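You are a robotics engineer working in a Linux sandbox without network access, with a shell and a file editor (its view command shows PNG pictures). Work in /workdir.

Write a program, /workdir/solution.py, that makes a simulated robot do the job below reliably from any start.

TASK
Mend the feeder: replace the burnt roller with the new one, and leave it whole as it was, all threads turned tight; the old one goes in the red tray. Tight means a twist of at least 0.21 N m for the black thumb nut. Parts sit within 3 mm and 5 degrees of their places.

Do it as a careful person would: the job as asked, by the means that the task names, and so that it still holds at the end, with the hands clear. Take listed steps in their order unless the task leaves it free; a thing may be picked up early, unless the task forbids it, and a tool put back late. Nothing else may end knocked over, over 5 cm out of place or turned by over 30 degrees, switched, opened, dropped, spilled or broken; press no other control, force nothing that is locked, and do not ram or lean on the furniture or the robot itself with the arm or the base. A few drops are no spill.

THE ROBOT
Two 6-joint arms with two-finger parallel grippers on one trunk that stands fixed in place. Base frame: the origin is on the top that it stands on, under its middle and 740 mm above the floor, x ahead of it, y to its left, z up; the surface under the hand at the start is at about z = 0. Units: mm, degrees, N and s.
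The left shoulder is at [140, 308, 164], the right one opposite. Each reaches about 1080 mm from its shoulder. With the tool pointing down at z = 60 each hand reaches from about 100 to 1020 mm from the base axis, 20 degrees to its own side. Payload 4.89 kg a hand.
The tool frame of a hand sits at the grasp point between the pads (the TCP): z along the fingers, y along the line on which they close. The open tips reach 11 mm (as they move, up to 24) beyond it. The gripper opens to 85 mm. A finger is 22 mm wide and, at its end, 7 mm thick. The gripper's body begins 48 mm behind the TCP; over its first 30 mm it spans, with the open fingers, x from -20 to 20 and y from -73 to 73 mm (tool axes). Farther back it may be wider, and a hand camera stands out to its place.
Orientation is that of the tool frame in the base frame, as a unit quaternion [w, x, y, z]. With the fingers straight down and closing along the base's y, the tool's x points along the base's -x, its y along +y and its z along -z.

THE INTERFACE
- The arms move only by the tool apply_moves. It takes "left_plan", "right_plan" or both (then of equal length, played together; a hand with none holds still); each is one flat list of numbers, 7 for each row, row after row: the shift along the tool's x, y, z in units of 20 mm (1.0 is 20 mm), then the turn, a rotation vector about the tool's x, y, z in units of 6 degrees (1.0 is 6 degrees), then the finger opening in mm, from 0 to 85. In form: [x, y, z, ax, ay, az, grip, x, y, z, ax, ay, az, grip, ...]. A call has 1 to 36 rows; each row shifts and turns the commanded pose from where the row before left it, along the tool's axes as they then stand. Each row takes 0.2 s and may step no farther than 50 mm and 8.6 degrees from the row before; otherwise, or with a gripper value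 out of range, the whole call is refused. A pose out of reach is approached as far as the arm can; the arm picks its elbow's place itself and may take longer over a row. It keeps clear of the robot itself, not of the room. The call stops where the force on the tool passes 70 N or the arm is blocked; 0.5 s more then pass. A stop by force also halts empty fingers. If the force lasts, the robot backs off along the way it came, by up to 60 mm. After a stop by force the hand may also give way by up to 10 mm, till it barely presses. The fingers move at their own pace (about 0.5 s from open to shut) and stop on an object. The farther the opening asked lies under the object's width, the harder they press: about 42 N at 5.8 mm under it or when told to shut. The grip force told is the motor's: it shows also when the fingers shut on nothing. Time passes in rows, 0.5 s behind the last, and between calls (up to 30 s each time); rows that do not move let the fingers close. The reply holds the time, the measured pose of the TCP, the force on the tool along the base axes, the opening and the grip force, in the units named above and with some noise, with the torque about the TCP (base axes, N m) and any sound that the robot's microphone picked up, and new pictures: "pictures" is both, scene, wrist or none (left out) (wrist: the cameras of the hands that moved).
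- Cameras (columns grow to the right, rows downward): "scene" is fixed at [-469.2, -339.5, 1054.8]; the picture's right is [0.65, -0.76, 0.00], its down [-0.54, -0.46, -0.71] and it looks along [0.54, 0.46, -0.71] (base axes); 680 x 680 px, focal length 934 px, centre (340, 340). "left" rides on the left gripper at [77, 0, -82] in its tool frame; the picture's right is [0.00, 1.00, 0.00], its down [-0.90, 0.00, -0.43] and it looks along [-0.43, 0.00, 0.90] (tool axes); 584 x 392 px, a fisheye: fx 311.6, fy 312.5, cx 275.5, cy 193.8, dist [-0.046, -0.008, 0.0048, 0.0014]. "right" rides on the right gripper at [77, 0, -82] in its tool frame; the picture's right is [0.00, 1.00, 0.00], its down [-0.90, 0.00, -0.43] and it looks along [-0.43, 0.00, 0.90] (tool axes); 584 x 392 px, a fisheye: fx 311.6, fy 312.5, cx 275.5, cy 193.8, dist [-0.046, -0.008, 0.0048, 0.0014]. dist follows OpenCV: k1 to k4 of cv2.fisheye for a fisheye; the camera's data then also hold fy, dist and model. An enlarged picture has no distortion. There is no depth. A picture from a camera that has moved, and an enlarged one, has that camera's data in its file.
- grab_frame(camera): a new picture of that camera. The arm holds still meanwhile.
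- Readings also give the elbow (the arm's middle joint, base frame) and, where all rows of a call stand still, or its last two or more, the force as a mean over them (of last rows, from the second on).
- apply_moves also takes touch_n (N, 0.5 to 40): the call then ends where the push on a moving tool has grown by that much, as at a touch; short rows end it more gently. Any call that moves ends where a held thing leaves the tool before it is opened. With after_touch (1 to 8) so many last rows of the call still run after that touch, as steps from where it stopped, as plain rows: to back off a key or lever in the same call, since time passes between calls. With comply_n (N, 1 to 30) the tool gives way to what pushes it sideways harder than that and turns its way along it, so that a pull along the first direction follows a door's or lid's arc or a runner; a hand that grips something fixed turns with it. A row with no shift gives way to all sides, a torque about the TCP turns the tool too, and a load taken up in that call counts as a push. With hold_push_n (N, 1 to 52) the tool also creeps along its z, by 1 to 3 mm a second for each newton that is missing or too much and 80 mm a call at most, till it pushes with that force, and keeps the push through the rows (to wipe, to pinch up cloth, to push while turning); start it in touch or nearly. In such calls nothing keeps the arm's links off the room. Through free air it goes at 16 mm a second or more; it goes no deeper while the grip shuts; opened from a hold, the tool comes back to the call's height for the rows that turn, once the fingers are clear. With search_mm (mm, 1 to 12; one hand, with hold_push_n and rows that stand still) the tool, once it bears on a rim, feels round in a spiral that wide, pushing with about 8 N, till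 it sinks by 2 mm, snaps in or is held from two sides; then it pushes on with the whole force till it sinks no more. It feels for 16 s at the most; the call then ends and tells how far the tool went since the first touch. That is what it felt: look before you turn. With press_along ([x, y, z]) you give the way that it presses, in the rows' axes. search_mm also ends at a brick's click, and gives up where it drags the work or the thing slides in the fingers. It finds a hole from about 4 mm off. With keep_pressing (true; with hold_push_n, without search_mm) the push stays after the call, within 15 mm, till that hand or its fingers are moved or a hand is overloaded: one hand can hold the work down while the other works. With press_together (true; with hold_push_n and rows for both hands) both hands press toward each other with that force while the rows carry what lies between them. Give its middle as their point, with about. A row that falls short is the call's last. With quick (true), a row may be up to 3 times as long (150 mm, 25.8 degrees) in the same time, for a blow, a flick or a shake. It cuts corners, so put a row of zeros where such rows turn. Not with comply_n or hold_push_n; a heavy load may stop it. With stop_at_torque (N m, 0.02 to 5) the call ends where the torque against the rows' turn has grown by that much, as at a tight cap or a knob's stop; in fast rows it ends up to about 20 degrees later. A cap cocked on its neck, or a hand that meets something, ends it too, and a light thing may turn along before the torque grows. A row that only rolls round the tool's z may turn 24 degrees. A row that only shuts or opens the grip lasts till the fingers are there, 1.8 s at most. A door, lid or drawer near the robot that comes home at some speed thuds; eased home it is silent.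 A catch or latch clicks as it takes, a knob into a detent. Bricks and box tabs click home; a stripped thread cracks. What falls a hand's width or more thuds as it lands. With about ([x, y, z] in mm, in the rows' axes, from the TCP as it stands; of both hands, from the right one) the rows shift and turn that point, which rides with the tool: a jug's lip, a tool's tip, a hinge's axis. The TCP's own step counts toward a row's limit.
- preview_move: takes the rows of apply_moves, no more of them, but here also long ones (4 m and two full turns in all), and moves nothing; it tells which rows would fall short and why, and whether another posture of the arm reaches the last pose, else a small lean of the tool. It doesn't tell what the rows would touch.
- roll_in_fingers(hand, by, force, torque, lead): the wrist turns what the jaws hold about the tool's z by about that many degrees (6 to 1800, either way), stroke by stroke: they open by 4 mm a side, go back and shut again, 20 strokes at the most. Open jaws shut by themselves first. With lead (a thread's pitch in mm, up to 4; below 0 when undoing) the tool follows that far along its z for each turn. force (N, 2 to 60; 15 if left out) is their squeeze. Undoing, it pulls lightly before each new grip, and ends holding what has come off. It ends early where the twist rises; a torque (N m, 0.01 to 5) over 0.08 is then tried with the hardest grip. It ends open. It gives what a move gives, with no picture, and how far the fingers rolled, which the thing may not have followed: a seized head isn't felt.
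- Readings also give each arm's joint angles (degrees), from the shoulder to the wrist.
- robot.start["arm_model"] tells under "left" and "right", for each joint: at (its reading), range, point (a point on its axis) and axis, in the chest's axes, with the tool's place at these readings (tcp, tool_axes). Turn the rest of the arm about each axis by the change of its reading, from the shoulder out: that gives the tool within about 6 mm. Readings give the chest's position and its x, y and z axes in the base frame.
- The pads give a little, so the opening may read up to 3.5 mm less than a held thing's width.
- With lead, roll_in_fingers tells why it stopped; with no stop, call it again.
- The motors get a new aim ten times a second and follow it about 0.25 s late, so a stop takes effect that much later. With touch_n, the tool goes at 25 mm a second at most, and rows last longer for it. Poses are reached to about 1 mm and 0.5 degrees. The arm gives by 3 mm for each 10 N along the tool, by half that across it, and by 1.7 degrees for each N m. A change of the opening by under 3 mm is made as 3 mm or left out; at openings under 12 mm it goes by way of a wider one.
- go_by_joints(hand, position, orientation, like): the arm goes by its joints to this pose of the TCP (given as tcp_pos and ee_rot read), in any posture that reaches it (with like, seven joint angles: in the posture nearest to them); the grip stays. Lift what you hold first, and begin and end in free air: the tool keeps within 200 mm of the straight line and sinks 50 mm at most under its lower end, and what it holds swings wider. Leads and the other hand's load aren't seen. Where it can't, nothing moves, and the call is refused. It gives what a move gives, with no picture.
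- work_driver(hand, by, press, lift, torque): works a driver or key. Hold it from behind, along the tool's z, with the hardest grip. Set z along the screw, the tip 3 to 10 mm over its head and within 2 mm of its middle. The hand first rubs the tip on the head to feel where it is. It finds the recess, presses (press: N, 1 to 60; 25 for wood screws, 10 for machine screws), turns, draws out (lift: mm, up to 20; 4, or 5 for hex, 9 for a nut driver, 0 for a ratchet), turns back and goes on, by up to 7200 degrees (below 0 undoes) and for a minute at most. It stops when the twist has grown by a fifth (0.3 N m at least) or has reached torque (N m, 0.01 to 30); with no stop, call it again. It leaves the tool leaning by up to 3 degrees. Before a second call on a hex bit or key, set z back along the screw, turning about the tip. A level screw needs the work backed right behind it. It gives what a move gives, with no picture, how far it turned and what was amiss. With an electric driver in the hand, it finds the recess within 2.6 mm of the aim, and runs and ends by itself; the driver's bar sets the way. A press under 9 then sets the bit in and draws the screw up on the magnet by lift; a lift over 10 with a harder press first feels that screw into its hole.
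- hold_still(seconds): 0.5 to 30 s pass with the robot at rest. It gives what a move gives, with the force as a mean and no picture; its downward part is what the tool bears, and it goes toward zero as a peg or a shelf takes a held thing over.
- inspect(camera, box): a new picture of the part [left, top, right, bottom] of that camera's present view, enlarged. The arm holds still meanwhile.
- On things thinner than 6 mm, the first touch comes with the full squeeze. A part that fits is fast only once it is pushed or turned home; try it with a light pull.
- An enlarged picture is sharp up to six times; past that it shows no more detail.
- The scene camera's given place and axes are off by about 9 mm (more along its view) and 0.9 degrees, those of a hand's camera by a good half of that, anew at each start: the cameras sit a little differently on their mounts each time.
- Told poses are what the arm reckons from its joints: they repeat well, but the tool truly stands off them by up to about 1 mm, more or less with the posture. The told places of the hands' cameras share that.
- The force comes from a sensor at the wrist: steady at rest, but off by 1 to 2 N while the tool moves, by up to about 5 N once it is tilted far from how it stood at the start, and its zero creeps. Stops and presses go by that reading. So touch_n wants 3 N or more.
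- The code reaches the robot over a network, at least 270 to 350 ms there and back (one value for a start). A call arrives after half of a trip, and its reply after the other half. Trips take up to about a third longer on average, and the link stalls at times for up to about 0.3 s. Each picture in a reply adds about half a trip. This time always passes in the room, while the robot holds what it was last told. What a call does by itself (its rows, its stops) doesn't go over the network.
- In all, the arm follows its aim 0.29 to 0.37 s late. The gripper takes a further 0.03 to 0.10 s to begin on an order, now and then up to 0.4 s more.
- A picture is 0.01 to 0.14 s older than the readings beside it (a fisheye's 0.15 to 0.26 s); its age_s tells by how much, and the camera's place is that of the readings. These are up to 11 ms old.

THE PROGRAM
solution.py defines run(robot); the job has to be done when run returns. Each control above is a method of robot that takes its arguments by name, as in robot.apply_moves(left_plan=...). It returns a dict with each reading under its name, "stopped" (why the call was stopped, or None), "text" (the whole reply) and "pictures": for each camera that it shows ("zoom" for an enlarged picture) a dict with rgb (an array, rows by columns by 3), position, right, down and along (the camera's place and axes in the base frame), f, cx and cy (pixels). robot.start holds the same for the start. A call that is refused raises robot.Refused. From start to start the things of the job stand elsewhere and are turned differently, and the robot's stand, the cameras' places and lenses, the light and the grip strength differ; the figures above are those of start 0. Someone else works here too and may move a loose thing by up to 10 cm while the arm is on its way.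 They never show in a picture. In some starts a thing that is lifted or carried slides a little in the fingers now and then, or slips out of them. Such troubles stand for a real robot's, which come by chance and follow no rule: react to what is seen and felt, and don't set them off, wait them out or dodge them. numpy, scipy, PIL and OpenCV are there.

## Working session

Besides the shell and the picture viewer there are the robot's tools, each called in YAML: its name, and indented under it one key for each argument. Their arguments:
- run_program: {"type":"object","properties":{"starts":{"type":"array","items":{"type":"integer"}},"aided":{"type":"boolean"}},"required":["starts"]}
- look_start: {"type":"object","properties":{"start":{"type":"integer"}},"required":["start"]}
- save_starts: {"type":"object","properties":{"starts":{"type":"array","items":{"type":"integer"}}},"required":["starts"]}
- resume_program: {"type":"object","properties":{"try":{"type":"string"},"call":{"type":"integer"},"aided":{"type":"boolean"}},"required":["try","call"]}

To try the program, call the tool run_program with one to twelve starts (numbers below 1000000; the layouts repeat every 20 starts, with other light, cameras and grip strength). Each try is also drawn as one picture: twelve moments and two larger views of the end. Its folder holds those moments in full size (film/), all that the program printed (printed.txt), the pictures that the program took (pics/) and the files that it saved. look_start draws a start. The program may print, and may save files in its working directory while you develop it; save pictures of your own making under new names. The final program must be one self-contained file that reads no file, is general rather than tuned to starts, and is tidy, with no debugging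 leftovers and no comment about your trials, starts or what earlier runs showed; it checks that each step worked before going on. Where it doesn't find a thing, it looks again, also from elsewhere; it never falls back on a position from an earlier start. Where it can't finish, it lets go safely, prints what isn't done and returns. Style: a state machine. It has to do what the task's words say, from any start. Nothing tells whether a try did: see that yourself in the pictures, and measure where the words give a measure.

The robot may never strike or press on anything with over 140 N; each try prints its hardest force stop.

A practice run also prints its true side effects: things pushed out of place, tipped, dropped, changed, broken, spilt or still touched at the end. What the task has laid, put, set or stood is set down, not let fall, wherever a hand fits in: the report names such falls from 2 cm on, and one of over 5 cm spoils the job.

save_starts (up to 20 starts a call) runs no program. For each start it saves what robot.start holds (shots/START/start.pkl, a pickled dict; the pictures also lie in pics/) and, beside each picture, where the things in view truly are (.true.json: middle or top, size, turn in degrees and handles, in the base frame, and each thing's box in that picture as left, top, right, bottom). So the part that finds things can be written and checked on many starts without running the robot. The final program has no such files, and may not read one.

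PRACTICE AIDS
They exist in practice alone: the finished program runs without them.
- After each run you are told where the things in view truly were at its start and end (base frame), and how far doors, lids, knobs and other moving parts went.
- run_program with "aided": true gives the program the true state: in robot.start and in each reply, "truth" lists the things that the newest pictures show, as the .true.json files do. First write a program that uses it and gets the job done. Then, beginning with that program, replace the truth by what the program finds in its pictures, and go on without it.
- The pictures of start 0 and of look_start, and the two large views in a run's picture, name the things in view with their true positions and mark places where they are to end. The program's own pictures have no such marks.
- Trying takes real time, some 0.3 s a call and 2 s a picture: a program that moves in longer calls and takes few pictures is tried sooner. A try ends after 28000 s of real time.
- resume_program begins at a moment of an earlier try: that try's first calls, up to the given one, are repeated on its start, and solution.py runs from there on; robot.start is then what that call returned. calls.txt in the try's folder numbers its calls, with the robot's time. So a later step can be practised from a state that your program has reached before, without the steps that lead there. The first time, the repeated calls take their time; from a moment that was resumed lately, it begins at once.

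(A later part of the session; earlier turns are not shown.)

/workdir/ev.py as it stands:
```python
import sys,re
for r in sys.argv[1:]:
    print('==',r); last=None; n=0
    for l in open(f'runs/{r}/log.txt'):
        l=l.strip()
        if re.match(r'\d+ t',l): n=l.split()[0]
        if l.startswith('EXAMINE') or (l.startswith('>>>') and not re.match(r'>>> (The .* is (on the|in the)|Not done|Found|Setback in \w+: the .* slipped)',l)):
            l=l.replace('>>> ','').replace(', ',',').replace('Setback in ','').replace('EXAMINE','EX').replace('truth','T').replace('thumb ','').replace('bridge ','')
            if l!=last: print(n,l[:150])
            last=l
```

run_program:
  starts: [700,702,704,705,709,713,716,717]
  aided: true

```text
start 700: the program ran to its end; ended at 215 s after 84 calls; force stops 0; side effects: none; picture: runs/030_start700/film.png
truly, at the start (base frame, mm): metal drive roller middle [270.0, 272.0, 42.0], turned -90.0 degrees; new roller middle [149.0, 281.0, 24.0], turned -16.0 degrees; bridge bar middle [270.0, 250.0, 83.0], turned -90.0 degrees; orange guard middle [270.0, 250.0, 100.0], turned -90.0 degrees; black thumb nut middle [270.0, 342.0, 100.0], turned -90.0 degrees; black thumb nut middle [270.0, 158.0, 100.0], turned -90.0 degrees; burnt roller middle [270.0, 228.0, 42.0], turned -90.0 degrees; scrap top [157.0, 23.0, 4.0], turned -60.0 degrees; leaflet middle [567.0, 368.0, 133.0], turned -107.0 degrees; red tray middle [157.0, 23.0, 18.0], turned -60.0 degrees
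truly, at the end (base frame, mm): metal drive roller middle [270.0, 272.0, 42.0], turned -90.0 degrees; new roller middle [141.0, 255.0, 24.0], turned -26.0 degrees; brass collar middle [270.0, 272.0, 72.0], turned -90.0 degrees; brass collar middle [270.0, 228.0, 72.0], turned -90.0 degrees; bridge bar middle [270.0, 250.0, 83.0], turned -90.0 degrees; orange guard middle [270.0, 250.0, 100.0], turned -90.0 degrees; blue shaft cap middle [270.0, 228.0, 95.0], turned -90.0 degrees; black thumb nut middle [379.0, 302.0, 9.0], turned -112.0 degrees; black thumb nut middle [270.0, 158.0, 100.0], turned -90.0 degrees; burnt roller middle [270.0, 228.0, 42.0], turned -90.0 degrees; scrap top [157.0, 23.0, 4.0], turned -60.0 degrees; red tray middle [157.0, 23.0, 18.0], turned -60.0 degrees
File "solution.py", line 1997, in run
    try: job.run()
         ~~~~~~~^^
  File "solution.py", line 1074, in run
    state = getattr(self, state.name.lower())()
  File "solution.py", line 1174, in locate
    if apart(part.pose, part.home) < 80 and self.sits_on_pins(part):
       ~~~~~^^^^^^^^^^^^^^^^^^^^^^
  File "solution.py", line 66, in apart
    return float(np.hypot(*(a[:2, 3] - b[:2, 3])))
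                                       ~^^^^^^^
TypeError: 'NoneType' object is not subscriptable

NOROLL thumb nut plate | RESULT ok thumb nut plate

start 702: the program ran to its end; ended at 437 s after 176 calls; force stops 0; side effects: none; picture: runs/030_start702/film.png
truly, at the start (base frame, mm): metal drive roller middle [281.0, -253.0, 42.0], turned -45.0 degrees; new roller middle [317.0, -120.0, 24.0], turned -168.0 degrees; bridge bar middle [297.0, -269.0, 83.0], turned -45.0 degrees; orange guard middle [297.0, -269.0, 100.0], turned -45.0 degrees; black thumb nut middle [232.0, -204.0, 100.0], turned -45.0 degrees; black thumb nut middle [362.0, -334.0, 100.0], turned -45.0 degrees; burnt roller middle [313.0, -285.0, 42.0], turned -45.0 degrees; scrap top [268.0, -439.0, 4.0], turned -140.0 degrees; leaflet middle [473.0, -13.0, 133.0], turned -36.0 degrees; red tray middle [268.0, -439.0, 18.0], turned -140.0 degrees
truly, at the end (base frame, mm): metal drive roller middle [281.0, -253.0, 42.0], turned -45.0 degrees; new roller middle [-5.0, -213.0, 21.0], turned -74.0 degrees; brass collar middle [281.0, -253.0, 72.0], turned -45.0 degrees; bridge bar middle [297.0, -269.0, 83.0], turned -45.0 degrees; orange guard middle [297.0, -269.0, 100.0], turned -45.0 degrees; blue shaft cap middle [281.0, -253.0, 95.0], turned -45.0 degrees; blue shaft cap middle [313.0, -285.0, 95.0], turned -45.0 degrees; black thumb nut middle [421.0, -202.0, 9.0], turned -120.0 degrees; black thumb nut middle [362.0, -334.0, 100.0], turned -45.0 degrees; burnt roller middle [313.0, -285.0, 42.0], turned -45.0 degrees; scrap top [268.0, -439.0, 4.0], turned -140.0 degrees; red tray middle [268.0, -439.0, 18.0], turned -140.0 degrees
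File "solution.py", line 1997, in run
    try: job.run()
         ~~~~~~~^^
  File "solution.py", line 1074, in run
    state = getattr(self, state.name.lower())()
  File "solution.py", line 1174, in locate
    if apart(part.pose, part.home) < 80 and self.sits_on_pins(part):
       ~~~~~^^^^^^^^^^^^^^^^^^^^^^
  File "solution.py", line 66, in apart
    return float(np.hypot(*(a[:2, 3] - b[:2, 3])))
                                       ~^^^^^^^
TypeError: 'NoneType' object is not subscriptable

RESULT ok thumb nut own

start 704: the program ran to its end; ended at 211 s after 79 calls; force stops 0; side effects: none; picture: runs/030_start704/film.png
truly, at the start (base frame, mm): metal drive roller middle [270.0, -127.0, 42.0], turned -90.0 degrees; new roller middle [392.0, -204.0, 24.0], turned -19.0 degrees; brass collar middle [270.0, -127.0, 72.0], turned -90.0 degrees; brass collar middle [270.0, -172.0, 72.0], turned -90.0 degrees; bridge bar middle [270.0, -150.0, 83.0], turned -90.0 degrees; orange guard middle [270.0, -150.0, 100.0], turned -90.0 degrees; blue shaft cap middle [270.0, -127.0, 95.0], turned -90.0 degrees; blue shaft cap middle [270.0, -172.0, 95.0], turned -90.0 degrees; black thumb nut middle [270.0, -58.0, 100.0], turned -90.0 degrees; black thumb nut middle [270.0, -242.0, 100.0], turned -90.0 degrees; burnt roller middle [270.0, -172.0, 42.0], turned -90.0 degrees; scrap top [241.0, -371.0, 4.0], turned -72.0 degrees; leaflet middle [577.0, -274.0, 133.0], turned -81.0 degrees; red tray middle [241.0, -371.0, 18.0], turned -72.0 degrees
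truly, at the end (base frame, mm): metal drive roller middle [270.0, -127.0, 42.0], turned -90.0 degrees; new roller middle [134.0, -58.0, 22.0], turned -23.0 degrees; brass collar middle [270.0, -127.0, 72.0], turned -90.0 degrees; brass collar middle [270.0, -172.0, 72.0], turned -90.0 degrees; bridge bar middle [270.0, -150.0, 83.0], turned -90.0 degrees; orange guard middle [270.0, -150.0, 100.0], turned -90.0 degrees; blue shaft cap middle [270.0, -127.0, 95.0], turned -90.0 degrees; blue shaft cap middle [270.0, -172.0, 95.0], turned -90.0 degrees; black thumb nut middle [381.0, -119.0, 9.0], turned -178.0 degrees; black thumb nut middle [270.0, -242.0, 100.0], turned -90.0 degrees; burnt roller middle [270.0, -172.0, 42.0], turned -90.0 degrees; scrap top [241.0, -371.0, 4.0], turned -72.0 degrees; red tray middle [241.0, -371.0, 18.0], turned -72.0 degrees
File "solution.py", line 1997, in run
    try: job.run()
         ~~~~~~~^^
  File "solution.py", line 1074, in run
    state = getattr(self, state.name.lower())()
  File "solution.py", line 1174, in locate
    if apart(part.pose, part.home) < 80 and self.sits_on_pins(part):
       ~~~~~^^^^^^^^^^^^^^^^^^^^^^
  File "solution.py", line 66, in apart
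    return float(np.hypot(*(a[:2, 3] - b[:2, 3])))
                                       ~^^^^^^^
TypeError: 'NoneType' object is not subscriptable

RESULT ok thumb nut other | ROLL new roller trunk 96

start 705: the program ran to its end; ended at 399 s after 159 calls; force stops 0; side effects: none; picture: runs/030_start705/film.png
truly, at the start (base frame, mm): metal drive roller middle [270.0, -227.0, 42.0], turned -90.0 degrees; new roller middle [111.0, -231.0, 24.0], turned -135.0 degrees; bridge bar middle [270.0, -250.0, 83.0], turned -90.0 degrees; orange guard middle [270.0, -250.0, 100.0], turned -90.0 degrees; black thumb nut middle [270.0, -158.0, 100.0], turned -90.0 degrees; black thumb nut middle [270.0, -342.0, 100.0], turned -90.0 degrees; burnt roller middle [270.0, -272.0, 42.0], turned -90.0 degrees; scrap top [315.0, -520.0, 4.0], turned -63.0 degrees; red tray middle [315.0, -520.0, 18.0], turned -63.0 degrees; leaflet middle [551.0, -289.0, 133.0], turned -102.0 degrees
truly, at the end (base frame, mm): metal drive roller middle [270.0, -227.0, 42.0], turned -90.0 degrees; new roller middle [46.0, -219.0, 22.0], turned -93.0 degrees; brass collar middle [270.0, -227.0, 72.0], turned -90.0 degrees; brass collar middle [270.0, -272.0, 72.0], turned -90.0 degrees; bridge bar middle [270.0, -250.0, 83.0], turned -90.0 degrees; orange guard middle [270.0, -250.0, 100.0], turned -90.0 degrees; blue shaft cap middle [270.0, -227.0, 95.0], turned -90.0 degrees; blue shaft cap middle [270.0, -272.0, 95.0], turned -90.0 degrees; black thumb nut middle [383.0, -235.0, 9.0], turned 164.0 degrees; black thumb nut middle [270.0, -342.0, 100.0], turned -90.0 degrees; burnt roller middle [270.0, -272.0, 42.0], turned -90.0 degrees; scrap top [315.0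, -520.0, 4.0], turned -63.0 degrees
File "solution.py", line 1997, in run
    try: job.run()
         ~~~~~~~^^
  File "solution.py", line 1074, in run
    state = getattr(self, state.name.lower())()
  File "solution.py", line 1174, in locate
    if apart(part.pose, part.home) < 80 and self.sits_on_pins(part):
       ~~~~~^^^^^^^^^^^^^^^^^^^^^^
  File "solution.py", line 66, in apart
    return float(np.hypot(*(a[:2, 3] - b[:2, 3])))
                                       ~^^^^^^^
TypeError: 'NoneType' object is not subscriptable

RESULT ok thumb nut own

start 709: the program ran to its end; ended at 660 s after 246 calls; force stops 0; side effects: none; picture: runs/030_start709/film.png
truly, at the start (base frame, mm): metal drive roller middle [210.0, -182.0, 42.0], turned -45.0 degrees; new roller middle [-1.0, -263.0, 24.0], turned 3.0 degrees; brass collar middle [210.0, -182.0, 72.0], turned -45.0 degrees; brass collar middle [242.0, -214.0, 72.0], turned -45.0 degrees; bridge bar middle [226.0, -198.0, 83.0], turned -45.0 degrees; orange guard middle [226.0, -198.0, 100.0], turned -45.0 degrees; blue shaft cap middle [210.0, -182.0, 95.0], turned -45.0 degrees; blue shaft cap middle [242.0, -214.0, 95.0], turned -45.0 degrees; black thumb nut middle [161.0, -133.0, 100.0], turned -45.0 degrees; black thumb nut middle [291.0, -263.0, 100.0], turned -45.0 degrees; burnt roller middle [242.0, -214.0, 42.0], turned -45.0 degrees; scrap top [318.0, -412.0, 4.0], turned -32.0 degrees; leaflet middle [441.0, 2.0, 133.0], turned -42.0 degrees; red tray middle [318.0, -412.0, 18.0], turned -32.0 degrees
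truly, at the end (base frame, mm): metal drive roller middle [210.0, -182.0, 42.0], turned -45.0 degrees; new roller middle [-19.0, -154.0, 22.0], turned -97.0 degrees; brass collar middle [210.0, -182.0, 72.0], turned -45.0 degrees; brass collar middle [242.0, -214.0, 72.0], turned -45.0 degrees; bridge bar middle [226.0, -198.0, 83.0], turned -45.0 degrees; orange guard middle [226.0, -198.0, 100.0], turned -45.0 degrees; blue shaft cap middle [210.0, -182.0, 95.0], turned -45.0 degrees; blue shaft cap middle [242.0, -214.0, 95.0], turned -45.0 degrees; black thumb nut middle [322.0, -122.0, 9.0], turned -118.0 degrees; black thumb nut middle [291.0, -263.0, 100.0], turned -45.0 degrees; burnt roller middle [242.0, -214.0, 42.0], turned -45.0 degrees; scrap top [318.0, -412.0, 4.0], turned -32.0 degrees
File "solution.py", line 1997, in run
    try: job.run()
         ~~~~~~~^^
  File "solution.py", line 1074, in run
    state = getattr(self, state.name.lower())()
  File "solution.py", line 1174, in locate
    if apart(part.pose, part.home) < 80 and self.sits_on_pins(part):
       ~~~~~^^^^^^^^^^^^^^^^^^^^^^
  File "solution.py", line 66, in apart
    return float(np.hypot(*(a[:2, 3] - b[:2, 3])))
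                                       ~^^^^^^^
TypeError: 'NoneType' object is not subscriptable

ROLL thumb nut tray 76 | RESULT ok thumb nut tray | ROLL new roller trunk 105

start 713: the program ran to its end; ended at 223 s after 88 calls; force stops 0; side effects: none; picture: runs/030_start713/film.png
truly, at the start (base frame, mm): metal drive roller middle [270.0, 72.0, 42.0], turned -90.0 degrees; new roller middle [141.0, 56.0, 24.0], turned 6.0 degrees; brass collar middle [270.0, 72.0, 72.0], turned -90.0 degrees; brass collar middle [270.0, 28.0, 72.0], turned -90.0 degrees; bridge bar middle [270.0, 50.0, 83.0], turned -90.0 degrees; orange guard middle [270.0, 50.0, 100.0], turned -90.0 degrees; blue shaft cap middle [270.0, 73.0, 95.0], turned -90.0 degrees; blue shaft cap middle [270.0, 28.0, 95.0], turned -90.0 degrees; black thumb nut middle [270.0, 142.0, 100.0], turned -90.0 degrees; black thumb nut middle [270.0, -42.0, 100.0], turned -90.0 degrees; burnt roller middle [270.0, 28.0, 42.0], turned -90.0 degrees; scrap top [296.0, -214.0, 4.0], turned -83.0 degrees; leaflet middle [603.0, -22.0, 133.0], turned -106.0 degrees; red tray middle [296.0, -214.0, 18.0], turned -83.0 degrees
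truly, at the end (base frame, mm): metal drive roller middle [270.0, 72.0, 42.0], turned -90.0 degrees; new roller middle [20.0, -202.0, 22.0], turned 96.0 degrees; brass collar middle [270.0, 72.0, 72.0], turned -90.0 degrees; brass collar middle [270.0, 28.0, 72.0], turned -90.0 degrees; bridge bar middle [270.0, 50.0, 83.0], turned -90.0 degrees; orange guard middle [270.0, 50.0, 100.0], turned -90.0 degrees; blue shaft cap middle [270.0, 73.0, 95.0], turned -90.0 degrees; blue shaft cap middle [270.0, 28.0, 95.0], turned -90.0 degrees; black thumb nut middle [420.0, 60.0, 9.0], turned -108.0 degrees; black thumb nut middle [270.0, -42.0, 100.0], turned -90.0 degrees; burnt roller middle [270.0, 28.0, 42.0], turned -90.0 degrees; scrap top [296.0, -214.0, 4.0], turned -83.0 degrees; red tray middle [296.0, -214.0, 18.0], turned -83.0 degrees
File "solution.py", line 1997, in run
    try: job.run()
         ~~~~~~~^^
  File "solution.py", line 1074, in run
    state = getattr(self, state.name.lower())()
  File "solution.py", line 1174, in locate
    if apart(part.pose, part.home) < 80 and self.sits_on_pins(part):
       ~~~~~^^^^^^^^^^^^^^^^^^^^^^
  File "solution.py", line 66, in apart
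    return float(np.hypot(*(a[:2, 3] - b[:2, 3])))
                                       ~^^^^^^^
TypeError: 'NoneType' object is not subscriptable

NOROLL thumb nut tray | RESULT ok thumb nut tray | ROLL new roller trunk 144

start 716: the program ran to its end; ended at 455 s after 209 calls; force stops 0; side effects: none; picture: runs/030_start716/film.png
truly, at the start (base frame, mm): metal drive roller middle [270.0, 72.0, 42.0], turned -90.0 degrees; new roller middle [377.0, 285.0, 24.0], turned 127.0 degrees; bridge bar middle [270.0, 50.0, 83.0], turned -90.0 degrees; orange guard middle [270.0, 50.0, 100.0], turned -90.0 degrees; black thumb nut middle [270.0, 142.0, 100.0], turned -90.0 degrees; black thumb nut middle [270.0, -42.0, 100.0], turned -90.0 degrees; burnt roller middle [270.0, 28.0, 42.0], turned -90.0 degrees; scrap top [127.0, -83.0, 4.0], turned -109.0 degrees; leaflet middle [654.0, 145.0, 133.0], turned -85.0 degrees
truly, at the end (base frame, mm): metal drive roller middle [270.0, 72.0, 42.0], turned -90.0 degrees; new roller middle [267.0, 356.0, 21.0], turned -16.0 degrees; bridge bar middle [270.0, 50.0, 83.0], turned -90.0 degrees; orange guard middle [270.0, 50.0, 100.0], turned -90.0 degrees; black thumb nut middle [82.0, 510.0, 14.0], turned 52.0 degrees; black thumb nut middle [270.0, -42.0, 100.0], turned -90.0 degrees; burnt roller middle [270.0, 28.0, 42.0], turned -90.0 degrees; scrap top [127.0, -83.0, 4.0], turned -109.0 degrees; leaflet middle [654.0, 145.0, 133.0], turned -85.0 degrees
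File "solution.py", line 1997, in run
    try: job.run()
         ~~~~~~~^^
  File "solution.py", line 1074, in run
    state = getattr(self, state.name.lower())()
  File "solution.py", line 1174, in locate
    if apart(part.pose, part.home) < 80 and self.sits_on_pins(part):
       ~~~~~^^^^^^^^^^^^^^^^^^^^^^
  File "solution.py", line 66, in apart
    return float(np.hypot(*(a[:2, 3] - b[:2, 3])))
                                       ~^^^^^^^
TypeError: 'NoneType' object is not subscriptable

RESULT FAILED thumb nut own

start 717: the program ran to its end; ended at 523 s after 265 calls; force stops 0; side effects: none; picture: runs/030_start717/film.png
truly, at the start (base frame, mm): metal drive roller middle [270.0, -227.0, 42.0], turned -90.0 degrees; new roller middle [246.0, 92.0, 24.0], turned -91.0 degrees; bridge bar middle [270.0, -250.0, 83.0], turned -90.0 degrees; orange guard middle [270.0, -250.0, 100.0], turned -90.0 degrees; black thumb nut middle [270.0, -158.0, 100.0], turned -90.0 degrees; black thumb nut middle [270.0, -342.0, 100.0], turned -90.0 degrees; burnt roller middle [270.0, -272.0, 42.0], turned -90.0 degrees; scrap top [270.0, -502.0, 4.0], turned -118.0 degrees; leaflet middle [536.0, -260.0, 133.0], turned -103.0 degrees; red tray middle [270.0, -502.0, 18.0], turned -118.0 degrees
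truly, at the end (base frame, mm): metal drive roller middle [270.0, -227.0, 42.0], turned -90.0 degrees; new roller middle [0.0, -229.0, 22.0], turned 106.0 degrees; brass collar middle [270.0, -227.0, 72.0], turned -90.0 degrees; bridge bar middle [270.0, -250.0, 83.0], turned -90.0 degrees; orange guard middle [270.0, -250.0, 100.0], turned -90.0 degrees; blue shaft cap middle [270.0, -227.0, 95.0], turned -90.0 degrees; blue shaft cap middle [270.0, -272.0, 95.0], turned -90.0 degrees; black thumb nut middle [87.0, -329.0, 15.0], turned 72.0 degrees; black thumb nut middle [270.0, -342.0, 100.0], turned -90.0 degrees; burnt roller middle [270.0, -272.0, 42.0], turned -90.0 degrees; scrap top [270.0, -502.0, 4.0], turned -118.0 degrees
File "solution.py", line 1997, in run
    try: job.run()
         ~~~~~~~^^
  File "solution.py", line 1074, in run
    state = getattr(self, state.name.lower())()
  File "solution.py", line 1174, in locate
    if apart(part.pose, part.home) < 80 and self.sits_on_pins(part):
       ~~~~~^^^^^^^^^^^^^^^^^^^^^^
  File "solution.py", line 66, in apart
    return float(np.hypot(*(a[:2, 3] - b[:2, 3])))
                                       ~^^^^^^^
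TypeError: 'NoneType' object is not subscriptable

RESULT FAILED thumb nut own
```

```bash
cd /workdir; ls; ls runs | tail -20; wc -l src/*.py; cat exp_roll.py; cat build.py
```

```text
__pycache__
build.py
dev.py
devtail.py
e1.py
e2.py
e3.py
ed.py
ev.py
exp_drop.py
exp_drop2.py
exp_log.py
exp_resume.py
exp_roll.py
exp_strip.py
exp_thread.py
keep_final_v1.py
keep_final_v2.py
keep_final_v3.py
mock.py
mont.py
pics
runs
shots
solution.py
src
src_v2
src_v3
src_v4
src_v5
start0
t1.py
t10.py
t11.py
t12.py
t13.py
t14.py
t15.py
t16.py
t17.py
t18.py
t19.py
t2.py
t20.py
t21.py
t22.py
t23.py
t24.py
t25.py
t26.py
t27.py
t28.py
t29.py
t3.py
t30.py
t31.py
t32.py
t33.py
t34.py
t35.py
t4.py
t5.py
t6.py
t7.py
t8.py
t9.py
t_top.py
v
xlib.py
026_start608
026_start610
026_start613
026_start614
026_start615
026_start616
026_start617
026_start618
026_start619
027_start617
028_start617
029_start617
030_start700
030_start702
030_start704
030_start705
030_start709
030_start713
030_start716
030_start717
  134 src/1_shapes.py
   90 src/2_parts.py
  388 src/3_vision.py
  156 src/4_room.py
  220 src/5_hand.py
  862 src/6_job.py
 1850 total


_TRIALS = []; _DEAD = set(); _CUR = [None]
def _roll(self, part, target):
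    hand, kind, F = self.hand, part.kind, self.feeder.pose
    centre, radius = {'trunk': (np.eye(4), 56), 'own': (base_of(hand.side), 76), 'other': (base_of(-hand.side), 76), 'plate': (F, 55), 'tray': (self.tray.pose, 55)}[target]
    part.tilts = [-40, -30]; self.pick(); part.tilts = None
    others = hand.surroundings() + [foot_of(hand.side)]; ways = []
    for spot in itertools.islice(self.bare_places(BAR if False else OLD_ROLLER), 150):
        d = centre[:3, 3] * (1, 1, 0) - spot[:3, 3]
        if target == 'plate':
            u, v, _ = apply(inverse(F), spot[:3, 3])
            if abs(u) > 100: continue
            d = -F[:3, 1] * v
        n = np.linalg.norm(d); d = d / n
        end = spot[:3, 3] + d * (n - radius - 45)
        if n - radius > 75 and distances(beads(spot[:3, 3] - 50 * d + (0, 0, 14), end + (0, 0, 14), 20, 20), others).min() > 0: ways.append((n, spot, d))
    for n, spot, d in sorted(ways, key=lambda w: w[0])[:12]:
        a = math.degrees(math.atan2(d[1], d[0]))
        tools = [shift(*spot[:2, 3], kind.width / 2) @ turn(z=a + s) @ turn(y=l) @ inverse(kind.middle) @ inverse(hand.grip) for s in (90, -90) for l in (90, -90)]
        tools = [raised(t, max(0, 0.5 - height_over_table(carried(t, hand_balls(kind.opening))))) for t in tools if lean_of(t) > 100]
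        push = [shift(*(spot[:3, 3] - d * (kind.width / 2 + 22))) @ shift(z=tip_reach(0) + 5) @ turn(z=a + y) @ DOWN for y in (90, -90)]
        if (tool := hand.go_above(hand.ranked(tools, kind.opening))) is None: continue
        self.set_down(tool, Place.TABLE); part.place = Place.LOST; hand.set_opening(0)
        if (tool := hand.go_above(hand.ranked(push))) is not None:
            self.go_down_on(tool, 0); step = 22 if kind is not NUT and n < 300 else 45
            hand.play([shift(*d * k) @ tool for k in np.arange(step, 70 if n - radius < 130 else 95, step)]); hand.move(hover(hand.aim, 120)); hand.play([hand.aim] * 15)
        part.pose = shift(*d * 50) @ spot
        print('ROLL', kind.name, target, int(n - radius)); return
    print('NOROLL', kind.name, target); self.park()
def _roll_next(self):
    if len(self.steps) == 15 and not hasattr(self, 'base_steps'):
        self.base_steps = True; k = int(abs(self.hand.robot.start['pictures']['scene']['position'][0]) * 10)
        T = ['plate', 'trunk', 'own', 'other', 'own', 'trunk', 'tray']
        _TRIALS.extend([(self.nuts[0], T[k % 7]), (self.new, T[(k + 2) % 7]), (self.nuts[0], T[(k + 4) % 7])])
    if len(self.steps) == 15:
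        if _CUR[0]: print('RESULT ok', *_CUR[0]); _CUR[0] = None
        while _TRIALS:
            part, target = _TRIALS.pop(0)
            if part in _DEAD: continue
            self.steps.insert(0, (part, Place.TABLE)); self.effort = 0; _CUR[0] = (part.kind.name, target)
            _roll(self, part, target); return State.NEXT
        return State.DONE
    return _next(self)
Job.next = _roll_next
def _roll_give_up(self):
    if not _CUR[0]: return State.DONE
    print('RESULT FAILED', *_CUR[0]); _CUR[0] = None; _DEAD.add(self.part); self.steps.pop(0); self.effort = 0
    return State.NEXT
Job.give_up = _roll_give_up
_LIMITS[:] = 900, 2700
def run(robot):
    job = Job(_Proxy(robot)); _JOB.append(job)
    try: job.run()
    except Exception as e: _log(_tb.format_exc()); _print(_tb.format_exc()[-500:] if not isinstance(e, SystemError) else e)
    _print(' | '.join(s for s in _SAID if 'ROLL' in s or 'RESULT' in s))
import glob,sys
src=''.join(open(f).read() for f in sorted(glob.glob('/workdir/src/*.py')))
if 'final' not in sys.argv: src+=open('/workdir/devtail.py').read()
for a in sys.argv[1:]:
    if a.startswith('exp_'): src+=open('/workdir/'+a).read()
compile(src,'solution.py','exec'); open('/workdir/solution.py','w').write(src); print(len(src.split('\n')),'lines')
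```

```bash
cd /workdir; python3 ev.py 030_start702 030_start705 030_start709 030_start716 030_start717 2>&1 | cut -c1-220 | head -200
```

```text
== 030_start702
76 NEXT: the right arm did not get there: it fell short.
86 EX nut [-47,-211,9] False LOST [-47,-211,9] 0 T [([-248,-204,9],180),([92,-1,100],0)]
98 EX nut [-250,-199,12] True AWKWARD [-248,-203,9] 179 T [([-248,-204,9],180),([92,-1,100],0)]
127 EX nut [33,132,9] True AWKWARD [37,133,15] 93 T [([37,132,15],90),([92,-1,100],0)]
152 EX nut [39,135,9] True TABLE [39,135,9] 0 T [([39,134,9],0),([92,-1,100],0)]
152 RESULT ok nut own
174 NEXT: the right arm did not get there: it fell short.
== 030_start705
75 NEXT: the right arm did not get there: it fell short.
91 EX nut [51,-261,12] True AWKWARD [49,-262,14] 90 T [([49,-261,15],90),([92,2,100],0)]
122 EX nut [-23,131,12] True AWKWARD [-22,131,15] 88 T [([-23,132,15],90),([92,2,100],0)]
147 EX nut [-16,113,9] True TABLE [-15,113,9] 0 T [([-16,114,9],0),([92,2,100],0)]
147 RESULT ok nut own
== 030_start709
77 ROLL nut tray 76
92 EX nut [248,-10,12] True AWKWARD [250,-9,15] 90 T [([251,-9,14],90),([93,0,100],0)]
123 EX nut [47,-215,9] True AWKWARD [42,-211,9] 90 T [([13,123,14],90),([93,0,100],0)]
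125 RESCUE: no grip fits on the nut.
141 EX nut [-131,-414,12] False LOST [42,-211,9] 90 T [([13,123,14],90),([93,0,100],0)]
147 EX nut [-7,-347,12] False LOST [42,-211,9] 90 T [([13,123,14],90),([93,0,100],0)]
153 EX nut [175,-133,12] False LOST [42,-211,9] 90 T [([13,123,14],90),([93,0,100],0)]
160 EX nut [-77,-333,12] False LOST [42,-211,9] 90 T [([13,123,14],90),([93,0,100],0)]
172 EX nut [9,125,12] True AWKWARD [12,123,16] 87 T [([13,123,14],90),([93,0,100],0)]
187 RESCUE: the nut found no footing.
193 PARK: the nut found no footing.
228 EX nut [16,121,9] True TABLE [15,121,9] 0 T [([15,122,9],0),([93,0,100],0)]
228 RESULT ok nut tray
245 ROLL new roller trunk 105
== 030_start716
76 NEXT: the left arm did not get there: it fell short.
92 EX nut [-452,-184,12] True AWKWARD [-458,-184,14] 84 T [([-461,-186,14],90),([91,1,100],0)]
94 RESCUE: no grip fits on the nut.
120 EX nut [-456,-185,12] True AWKWARD [-460,-186,15] 92 T [([-461,-186,14],90),([91,1,100],0)]
122 RESCUE: no grip fits on the nut.
144 EX nut [-457,-183,9] True AWKWARD [-460,-187,14] 91 T [([-461,-186,14],90),([91,1,100],0)]
146 RESCUE: no grip fits on the nut.
172 EX nut [-458,-186,12] True AWKWARD [-460,-186,14] 92 T [([-461,-186,14],90),([91,1,100],0)]
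174 RESCUE: no grip fits on the nut.
174 RESULT FAILED nut own
207 NEXT: the left arm did not get there: it fell short.
== 030_start717
76 NEXT: the right arm did not get there: it fell short.
92 EX nut [88,-188,12] True AWKWARD [77,-186,15] 89 T [([78,-182,15],90),([91,1,100],0)]
107 RESCUE: the right arm did not get there: it fell short.
129 EX nut [79,-183,12] True AWKWARD [78,-183,16] 91 T [([78,-182,15],90),([91,1,100],0)]
131 RESCUE: no grip fits on the nut.
160 EX nut [85,-182,12] True AWKWARD [78,-182,15] 92 T [([78,-182,15],90),([91,1,100],0)]
162 RESCUE: no grip fits on the nut.
191 EX nut [85,-182,12] True AWKWARD [79,-182,15] 91 T [([78,-182,15],90),([91,1,100],0)]
193 RESCUE: no grip fits on the nut.
227 EX nut [82,-186,12] True AWKWARD [78,-182,16] 91 T [([78,-182,15],90),([91,1,100],0)]
229 RESCUE: no grip fits on the nut.
229 RESULT FAILED nut own
263 NEXT: the right arm did not get there: it fell short.
```

```bash
cd /workdir; cat src/6_job.py | sed -n 1,440p
```

```text
# ------------------------------------------------------------------- the job

class State(Enum):
    SURVEY = auto()
    CALIBRATE = auto()
    NEXT = auto()
    IDENTIFY = auto()
    LOCATE = auto()
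    RESCUE = auto()
    UNSCREW = auto()
    PICK = auto()
    PARK = auto()
    SCRAP = auto()
    MOUNT = auto()
    PRESS = auto()
    TIGHTEN = auto()
    CHECK = auto()
    RECOVER = auto()
    GIVE_UP = auto()
    DONE = auto()


OVER_FEEDER = 130.0    # the foot of a load that passes over the feeder stays this high
NUT_OPENING = 38.0
TIGHT_FIT = 11.0       # how much wider than a part the fingers open in a cramped place
PATIENCE = 60          # states that any one step may take


def grasp_on(kind, pose, yaw=0.0, tilt=0.0, tips=None):
    """The tool's pose for taking a thing; a tilt below 0 brings the camera's side down."""
    slant = math.sin(math.radians(tilt))
    aside = 8 * slant    # keeps the lower corner of a tilted pad on the thing
    lift = max(tips or kind.tips, 2 + (13 - abs(aside)) * abs(slant))
    return pose @ shift(z=lift) @ turn(z=yaw) @ DOWN @ turn(y=tilt) @ shift(aside, 0, -tip_reach(kind.width))


def resting_pose(kind, grip):
    """The most upright pose over a spot in which a held part can be let go; None if there is none."""
    for lean in (0,) if kind.long else (90, -90) if by_its_ends(grip) else (0, 15, -15, 28, -28, 90, -90, 180):
        pose = turn(y=lean) @ inverse(kind.middle)
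        pose = raised(pose, -np.vstack(kind.at(pose))[:, 2].min())
        room = height_over_table(carried(pose @ inverse(grip), hand_balls(kind.opening)))
        if room > -8:
            return raised(pose, max(0.0, 0.5 - room))
    return None


class Job:
    """Each state is a method that returns the next one; a Setback leads to RECOVER."""

    def __init__(self, robot):
        self.feeder, self.leaflet, self.tray = Thing(FEEDER), Thing(LEAFLET), Thing(TRAY)
        self.wall = Thing(WALL, Place.ROOM)
        self.nuts = [Thing(NUT, Place.FEEDER) for _ in range(2)]
        self.caps = [Thing(CAP, Place.FEEDER) for _ in range(2)]
        self.guard, self.bar, self.collar, self.old = (
            Thing(kind, Place.FEEDER) for kind in (GUARD, BAR, COLLAR, OLD_ROLLER))
        self.new = Thing(NEW_ROLLER)
        stack = [*self.nuts, self.guard, *self.caps, self.bar, self.collar]
        self.things = [self.feeder, self.leaflet, self.wall, self.tray, *stack, self.old, self.new]
        self.steps = ([(part, Place.TABLE) for part in stack] + [(self.old, Place.TRAY)]
                      + [(part, Place.FEEDER) for part in (self.new, *stack[::-1])])
        self.movable, self.unchecked = stack, [self.old, *self.nuts]
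        self.hands = [Hand(robot, name, self.things) for name in ("left", "right")]
        self.hands[0].other, self.hands[1].other = self.hands[1], self.hands[0]
        self.hand, self.troubles = self.hands[0], (Setback, robot.Refused, ValueError, cv2.error)
        self.table, self.views = Table(), []
        self.effort, self.resume, self.giving_way = 0, State.SURVEY, False
        self.stroke, self.free_twist = 0, 0.0    # the room for turning a nut, and the twist with none

    @property
    def part(self):
        return self.steps[0][0]

    @property
    def hurried(self):
        """After many setbacks with one part, the checks by eye give way to those by feel."""
        return self.effort > PATIENCE / 2

    def run(self):
        state = State.SURVEY
        while state is not State.DONE:
            try:
                state = getattr(self, state.name.lower())()
            except self.troubles as trouble:
                print(f"Setback in {state.name}: {trouble}.")
                state = State.RECOVER
            self.effort += 1
            if self.effort > PATIENCE and state is not State.DONE:
                state = State.GIVE_UP

    # The states

    def survey(self):
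        """Finds the feeder and the leaflet from high up, chooses a hand and moves the other away."""
        hands = sorted(self.hands, key=lambda hand: hand.side * hand.pose[1, 3])
        stances = [posture(hand.side, hand.aim) for hand in hands]
        for hand in hands:
            hand.move(at_height(hand.aim, 410), 35)
        for yaw, tilt in ((180, 25), (180, 0), (240, 10), (120, 10)):
            for hand in hands:
                hand.travel(shift(260, hand.side * 200, 410) @ turn(z=hand.side * yaw) @ DOWN @ turn(y=tilt))
                stances.append(posture(hand.side, hand.aim))
                self.look_round(hand)
            guard = best_of((match for view in self.views for match in find(GUARD, view, [], 88)), 0.17)
            if guard is not None:
                break
        else:
            raise Setback("the feeder is nowhere to be seen")
        self.place_feeder(guard if guard[:2, 1] @ guard[:2, 3] > 0 else guard @ turn(z=180))
        self.leaflet.pose = find_leaflet(self.views, self.feeder.pose)
        self.place_wall(stances)
        self.hand = self.hands[0 if guard[1, 3] > 0 else 1]
        self.rest(self.hand.other)
        self.resume = State.CALIBRATE
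        return State.CALIBRATE

    def calibrate(self):
        """Sees the guard from four sides, which fixes both the feeder's place and the camera's seat."""
        hand, close_ups = self.hand, []
        for roll, height in ((-135, 320), (-45, 180), (45, 320), (135, 180)):
            tools = [upright_tool(hand.side, raised(self.feeder.pose, height + more), roll) for more in (0, 60, 110)]
            if any(hand.clearance(tool, hand.surroundings()) > 12 and hand.travel(tool) for tool in tools):
                self.look_round(hand)
                close_ups.append(hand.zoom(self.guard.solids(), 15))
        if len(close_ups) < 3:
            raise Setback("the feeder cannot be seen from enough sides")
        seeds = [self.guard.pose @ shift(along) for along in (0, -10, 10, -20, 20, -30, 30)]
        if not any(self.match_guard(seed, close_ups) for seed in seeds):
            hand.lens.mount, self.resume = np.eye(4), State.SURVEY
            raise Setback("the guard's outline does not fit the pictures")
        if (leaflet := find_leaflet(self.views, self.feeder.pose)) is not None:
            self.leaflet.pose = leaflet
        for thing in (self.tray, self.new):
            if not self.spot(thing, self.views):
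                self.search(thing)
        self.resume, self.effort = State.NEXT, 0
        return State.NEXT

    def next(self):
        """Decides what the part whose turn it is still needs."""
        if not self.steps:
            return State.CHECK
        part, goal = self.steps[0]
        if part.pose is None:
            return State.IDENTIFY
        if part.place is Place.LOST:
            return State.LOCATE
        if part.place is Place.AWKWARD:
            return State.RESCUE
        if self.giving_way:
            self.rest(self.hand.other)
        if part.place is Place.HAND:
            return {Place.TABLE: State.PARK, Place.TRAY: State.SCRAP, Place.FEEDER: State.MOUNT}[goal]
        if part.place is not goal:
            return State.UNSCREW if part.kind is NUT and part.place is Place.FEEDER else State.PICK
        if goal is Place.FEEDER and part.kind in (NUT, CAP) and not part.fast:
            return State.TIGHTEN if part.kind is NUT else State.PRESS
        print(f"The {part.kind.name} is {goal.value}.")
        self.steps.pop(0)
        self.effort = 0
        return State.NEXT

    def identify(self):
        """Tells the burnt roller from the metal one by the colour of their tops."""
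        hand, shafts = self.hand, [self.feeder.pose @ shift(u) for u in (-SHAFT, SHAFT)]
        tools = [raised(self.feeder.pose, 100) @ turn(z=yaw) @ DOWN for yaw in range(0, 360, 45)]
        for tool in hand.ranked(tools, obstacles=hand.surroundings([self.feeder]))[:4]:
            if hand.travel(hover(tool)):
                view = hand.zoom([apply(shaft, drum(22, (18, 66))) for shaft in shafts])
                brown = [view.sample(view.colour("brown"), view.pixels(apply(shaft, drum(18, (66,))))[None]).mean()
                         for shaft in shafts]
                if max(brown) > 2 * min(brown) + 0.15:
                    shaft = shafts[int(np.argmax(brown))]
                    self.old.pose = self.old.home = raised(shaft, PLATE_TOP)
                    self.collar.pose = self.collar.home = raised(self.old.pose, OLD_ROLLER.height)
                    return State.NEXT
        raise Setback("it is not clear which roller is burnt")

    def locate(self):
        """Looks for a part that has fallen or been moved: on its own pins, then round about."""
        hand, part = self.hand, self.part
        hand.set_opening(85)
        if apart(part.pose, part.home) < 80 and self.sits_on_pins(part):
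            part.place = Place.FEEDER
        elif not self.track_down(part):
            self.effort += PATIENCE // 3
            raise Setback(f"the {part.kind.name} is nowhere to be seen")
        print(f"Found the {part.kind.name} {part.place.value}.")
        return State.NEXT

    def rescue(self):
        """Takes a part that lies awkwardly by any grip that fits, and sets it down in the open."""
        hand, part = self.hand, self.part
        toppled = lean_of(part.pose) > 30
        hand.set_opening(part.kind.width + TIGHT_FIT)
        grasps, part.place = self.odd_grasps(part), Place.LOST
        grasp = hand.go_above(grasps, 130)
        if grasp is None and part is self.old and apart(part.pose @ part.kind.middle, self.tray.pose) < 45:
            part.place = Place.TRAY
            return State.NEXT
        if grasp is None:
            self.effort += PATIENCE // 6
            if not (part.kind.long and self.shove(part)):
                self.make_room(part)
            raise Setback(f"no grip fits on the {part.kind.name}")
        grip = inverse(grasp) @ facing(part, grasp)
        hand.barred.append(grasp)
        self.go_down_on(grasp, part.kind.across(grip) + TIGHT_FIT)
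        self.close_on(part, 4)
        hand.barred.pop()
        self.take_up(part, grip)
        hand.move(hover(grasp, 130), 14)
        self.park()
        if toppled:
            part.place = Place.LOST
        return State.NEXT

    def unscrew(self):
        """Turns a nut off stroke by stroke, with a light pull after each to feel whether it is free."""
        hand, nut = self.hand, self.part
        span = self.go_above_nut(nut, -1)
        if not self.confirm(nut, 3):
            raise Setback("the thumb nut is not on its stud")
        nut.home, weight = at_height(nut.pose, nut.home[2, 3]), hand.force[2]
        lag = (heading(nut.pose) - heading(hand.aim)) % 45
        grasp = grasp_on(NUT, nut.pose, heading(hand.aim) + lag - heading(nut.pose))
        self.go_down_on(grasp, NUT_OPENING)
        self.close_on(nut)
        for stroke in [span - lag] + [span] * math.ceil(11 * 360 / span):
            poses = helix(hand.aim, -stroke, PITCH if hand.aim[2, 3] < grasp[2, 3] + 9 else 0)
            hand.play(poses + [raised(poses[-1], 2.5)] * 4)
            if hand.force[2] - weight > -3:
                self.take_up(nut, inverse(grasp) @ nut.pose)
                return State.NEXT
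            self.grip_anew(poses[-1], span)
        raise Setback("the thumb nut does not come off")

    def pick(self):
        """Takes a part off the feeder or up from the table."""
        hand, part = self.hand, self.part
        grasp = self.reach_for(part)
        self.go_down_on(grasp, part.kind.opening)
        grip = inverse(grasp) @ part.pose
        if part.place is not Place.FEEDER and not self.hurried and not self.is_still_there(part):
            raise Setback(f"the {part.kind.name} is no longer between the fingers")
        self.close_on(part)
        grip[::2, 3] = (inverse(hand.pose) @ part.pose)[::2, 3]
        if part.place is Place.FEEDER:
            held = hand.pose @ grip
            part.home = shift(*held[:2, 3], part.home[2, 3]) @ turn(z=heading(held))
            self.new.home = self.old.home
        self.take_up(part, grip)
        return State.NEXT

    def park(self):
        """Sets the part in the hand down on a bare piece of the table."""
        hand, kind = self.hand, self.hand.load.kind
        to_tool = resting_pose(kind, hand.grip) @ inverse(hand.grip)
        for spot in itertools.islice(self.bare_places(kind), 40):
            places = [spot @ turn(z=yaw) for yaw in range(0, 360, 180 if kind.long else 30)]
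            places = [place for place in places if hand.ranked([grasp_on(kind, place)], kind.opening)]
            tool = hand.go_above(hand.ranked([place @ to_tool for place in places], kind.opening)[:3])
            if tool is not None and self.looks_bare(spot, kind):
                self.set_down(tool, Place.TABLE)
                return State.NEXT
        raise Setback(f"there is no room for the {kind.name}")

    def scrap(self):
        """Stands the burnt roller in the tray, after a fresh look at where that is."""
        hand, part = self.hand, self.hand.load
        for _ in range(5):
            before = self.tray.pose
            tool = hand.go_above(self.ways_into_tray(hand.grip), 110)
            if tool is None:
                part.tilts = [tilt for tilt in (0, -15, -30, 15, 30)
                              if differences(grip := inverse(grasp_on(part.kind, np.eye(4), 0, tilt)), hand.grip)[1] > 5
                              and next(self.ways_into_tray(grip), None) is not None]
                print("The burnt roller needs another grip to go into the tray.")
                return State.PARK
            if not self.confirm(self.tray, 12):
                self.search(self.tray)
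            elif differences(before, self.tray.pose).max() < 4:
                self.set_down(tool, Place.TRAY)
                return State.NEXT
        raise Setback("the tray is not where it was seen")

    def mount(self):
        """Lowers a part over its pins until it sits."""
        hand, part = self.hand, self.hand.load
        if lean_of(hand.grip) < 177:
            return State.PARK
        height = OVER_FEEDER - part.home[2, 3]
        if part.kind is NUT:
            self.go_above_nut(part, 1, height)
            part.home = part.home @ turn(z=heading(hand.aim @ hand.grip) - heading(part.home))
        seat = part.home @ inverse(hand.grip)
        if not hand.travel(raised(seat, height), [seat]):
            raise Setback("there is no way to the feeder")
        self.free_twist = hand.twist
        if not self.hurried and self.has_slid():
            print(f"The {part.kind.name} has slid in the fingers; taking it anew.")
            return State.PARK
        self.thread_on(part, seat)
        if part.kind in (NUT, CAP):
            part.place, part.pose, hand.load = Place.FEEDER, part.home, None
        else:
            self.leave(part)
        return State.NEXT

    def press(self):
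        """Pushes a cap home."""
        hand, cap = self.hand, self.part
        seat = grasp_on(CAP, cap.home)
        if abs(hand.gap - CAP.width) > 2:
            self.go_down_on(self.reach_for(cap), CAP.opening)
            self.close_on(cap)
        hand.move(raised(hand.aim, -22), 1, touch_n=33)
        left = hand.pose[2, 3] - seat[2, 3]
        if left > 1.5:
            raise Setback(f"the cap stays {left:.1f} mm too high")
        self.leave(cap)
        cap.fast = True
        return State.NEXT

    def tighten(self):
        """Runs a nut down its thread, slowly for the last of it, and turns it tight by the measured twist."""
        hand, nut = self.hand, self.part
        seat = grasp_on(NUT, nut.home)
        if abs(hand.gap - NUT.width) > 2:
            self.go_above_nut(nut, 1)
            self.free_twist = hand.twist
            self.go_down_on(at_height(hand.aim, seat[2, 3] + 0.5), NUT_OPENING)
            self.close_on(nut)
        left = self.stroke
        for _ in range(math.ceil(12 * 360 / self.stroke)):
            start = hand.aim
            far = start[2, 3] - PITCH * left / 360 > seat[2, 3] + 0.8
            poses = [at_height(pose, max(pose[2, 3], seat[2, 3]))
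                     for pose in helix(start, left, PITCH, 22.5 if far else 5)]
            if hand.play(poses, stop_at_torque=0.1) or hand.twist - self.free_twist > 0.1:
                left -= (heading(start) - heading(hand.aim) + 10) % 360 - 10
                left -= self.turn_tight(left)
                if (twist := hand.twist - self.free_twist) > TIGHT:
                    print(f"Tightened a thumb nut to {twist:.2f} N m.")
                    self.leave(nut)
                    nut.fast = True
                    return State.NEXT
            else:
                left = 0
            back = 45 * math.floor((self.stroke - left) / 45 + 0.01)
            self.grip_anew(shift(*(seat - hand.aim)[:2, 3]) @ hand.aim, -back)
            left += back
        raise Setback("the thumb nut does not get tight")

    def check(self):
        """Looks the finished work over; a part that is not seen in its place is done once more."""
        hand = self.hand
        hand.set_opening(85)
        while self.unchecked:
            part = self.unchecked.pop()
            tools = [grasp_on(part.kind, raised(part.pose, 40), yaw) for yaw in range(0, 360, 45)]
            hand.go_above(hand.ranked(tools, obstacles=hand.surroundings([self.feeder])))
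            if not self.confirm(part, 2.5 if part.place is Place.FEEDER else 12):
                self.steps.append((part, part.place))
                part.place, part.fast = Place.LOST, False
                return State.NEXT
        hand.travel(at_height(hand.aim, 300))
        print("The feeder is mended.")
        return State.DONE

    def recover(self):
        """Brings the hand back into free air, with its load if it still has it."""
        hand, part = self.hand, self.hand.load
        if hand.has_lost_load():
            part.place, part.pose, hand.load = Place.LOST, levelled(hand.pose @ hand.grip), None
        elif not part and hand.opening < hand.gap - 3:
            hand.set_opening(hand.gap + 10)
        hand.move(hover(hand.aim, max(0.0, 185 - hand.aim[2, 3])), 5, touch_n=30)
        return State.PARK if hand.load else self.resume

    def give_up(self):
        """Lets go safely and tells what is left."""
        for last_act in (self.recover, lambda: self.hand.load and self.park(),
                         lambda: self.hand.travel(at_height(self.hand.aim, 300))):
            try:
                last_act()
            except self.troubles as trouble:
                print(f"While letting go: {trouble}.")
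        for part, goal in self.steps:
            print(f"Not done: the {part.kind.name} {goal.value}.")
        return State.DONE

    # Finding things

    def place_feeder(self, guard):
        self.feeder.pose = at_height(guard, 0)
        seats = [(self.guard, 0, 88), (self.bar, 0, 78), (self.nuts[0], -STUD, 91), (self.nuts[1], STUD, 91),
                 (self.caps[0], -SHAFT, 88), (self.caps[1], SHAFT, 88)]
        for part, u, z in seats:
            part.pose = part.home = self.feeder.pose @ shift(u, 0, z)

    def match_guard(self, guard, views):
        """Fits the feeder's place and the camera's seat together; tells whether the pictures agree."""
        self.hand.lens.mount = np.eye(4)
        for reaches, mount_doubt in (((14, 11, 8, 5), (6, 6, 6, 0.7, 0.7, 0.7)),
                                     ((3, 2, 1.2, 0.8), (3, 3, 3, 0.5, 0.5, 0.5))):
            self.place_feeder(guard)
            guard, support = fit(GUARD, guard, views, (10, 10, 0, 0, 0, 5), reaches,
                                 self.blockers(self.guard), mount_doubt)
        self.place_feeder(guard)
        return support > 0.5

    def place_wall(self, stances):
        """Takes the room to end just behind the farthest that has been seen bare or an arm has been."""
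        back = inverse(self.feeder.pose)
        arms = carried(back, np.vstack([arm_balls(stance) for stance in stances if stance]))
        top = apply(back, self.table.cells[self.table.room_at(self.table.cells) > 20])
        self.wall.pose = self.feeder.pose @ shift(y=np.append(top[:, 1], arms[:, 1] + arms[:, 3]).max() + 5)

    def rest(self, hand, stray=None):
        """Moves an arm high up over the table, far from the feeder and with its shoulder off a stray part."""
        def merit(rest):
            worth = min(self.table.room_at(rest[:3, 3]), 120) + min(apart(rest, self.feeder.pose), 600)
            if stray is not None:
                shoulder = own_obstacles(hand.side, posture(hand.side, rest))
                worth += 5 * min(distances(np.array([[*stray[:2, 3], 164, 0]]), shoulder)[0], 40)
            return worth

        obstacles, self.giving_way = hand.surroundings(), stray is not None
        rests = [upright_tool(hand.side, base_of(hand.side) @ turn(z=azimuth) @ shift(radius, 0, 560), 0)
                 for azimuth in range(-90, 91, 5) for radius in (290, 340, 400)]
        rests = sorted((rest for rest in rests if hand.clearance(rest, obstacles) > 3), key=merit, reverse=True)
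        if not any(hand.travel(rest) for rest in rests[:8]):
            raise Setback("the idle arm cannot get out of the way")

    def look_round(self, hand):
        self.views.append(hand.look())
```

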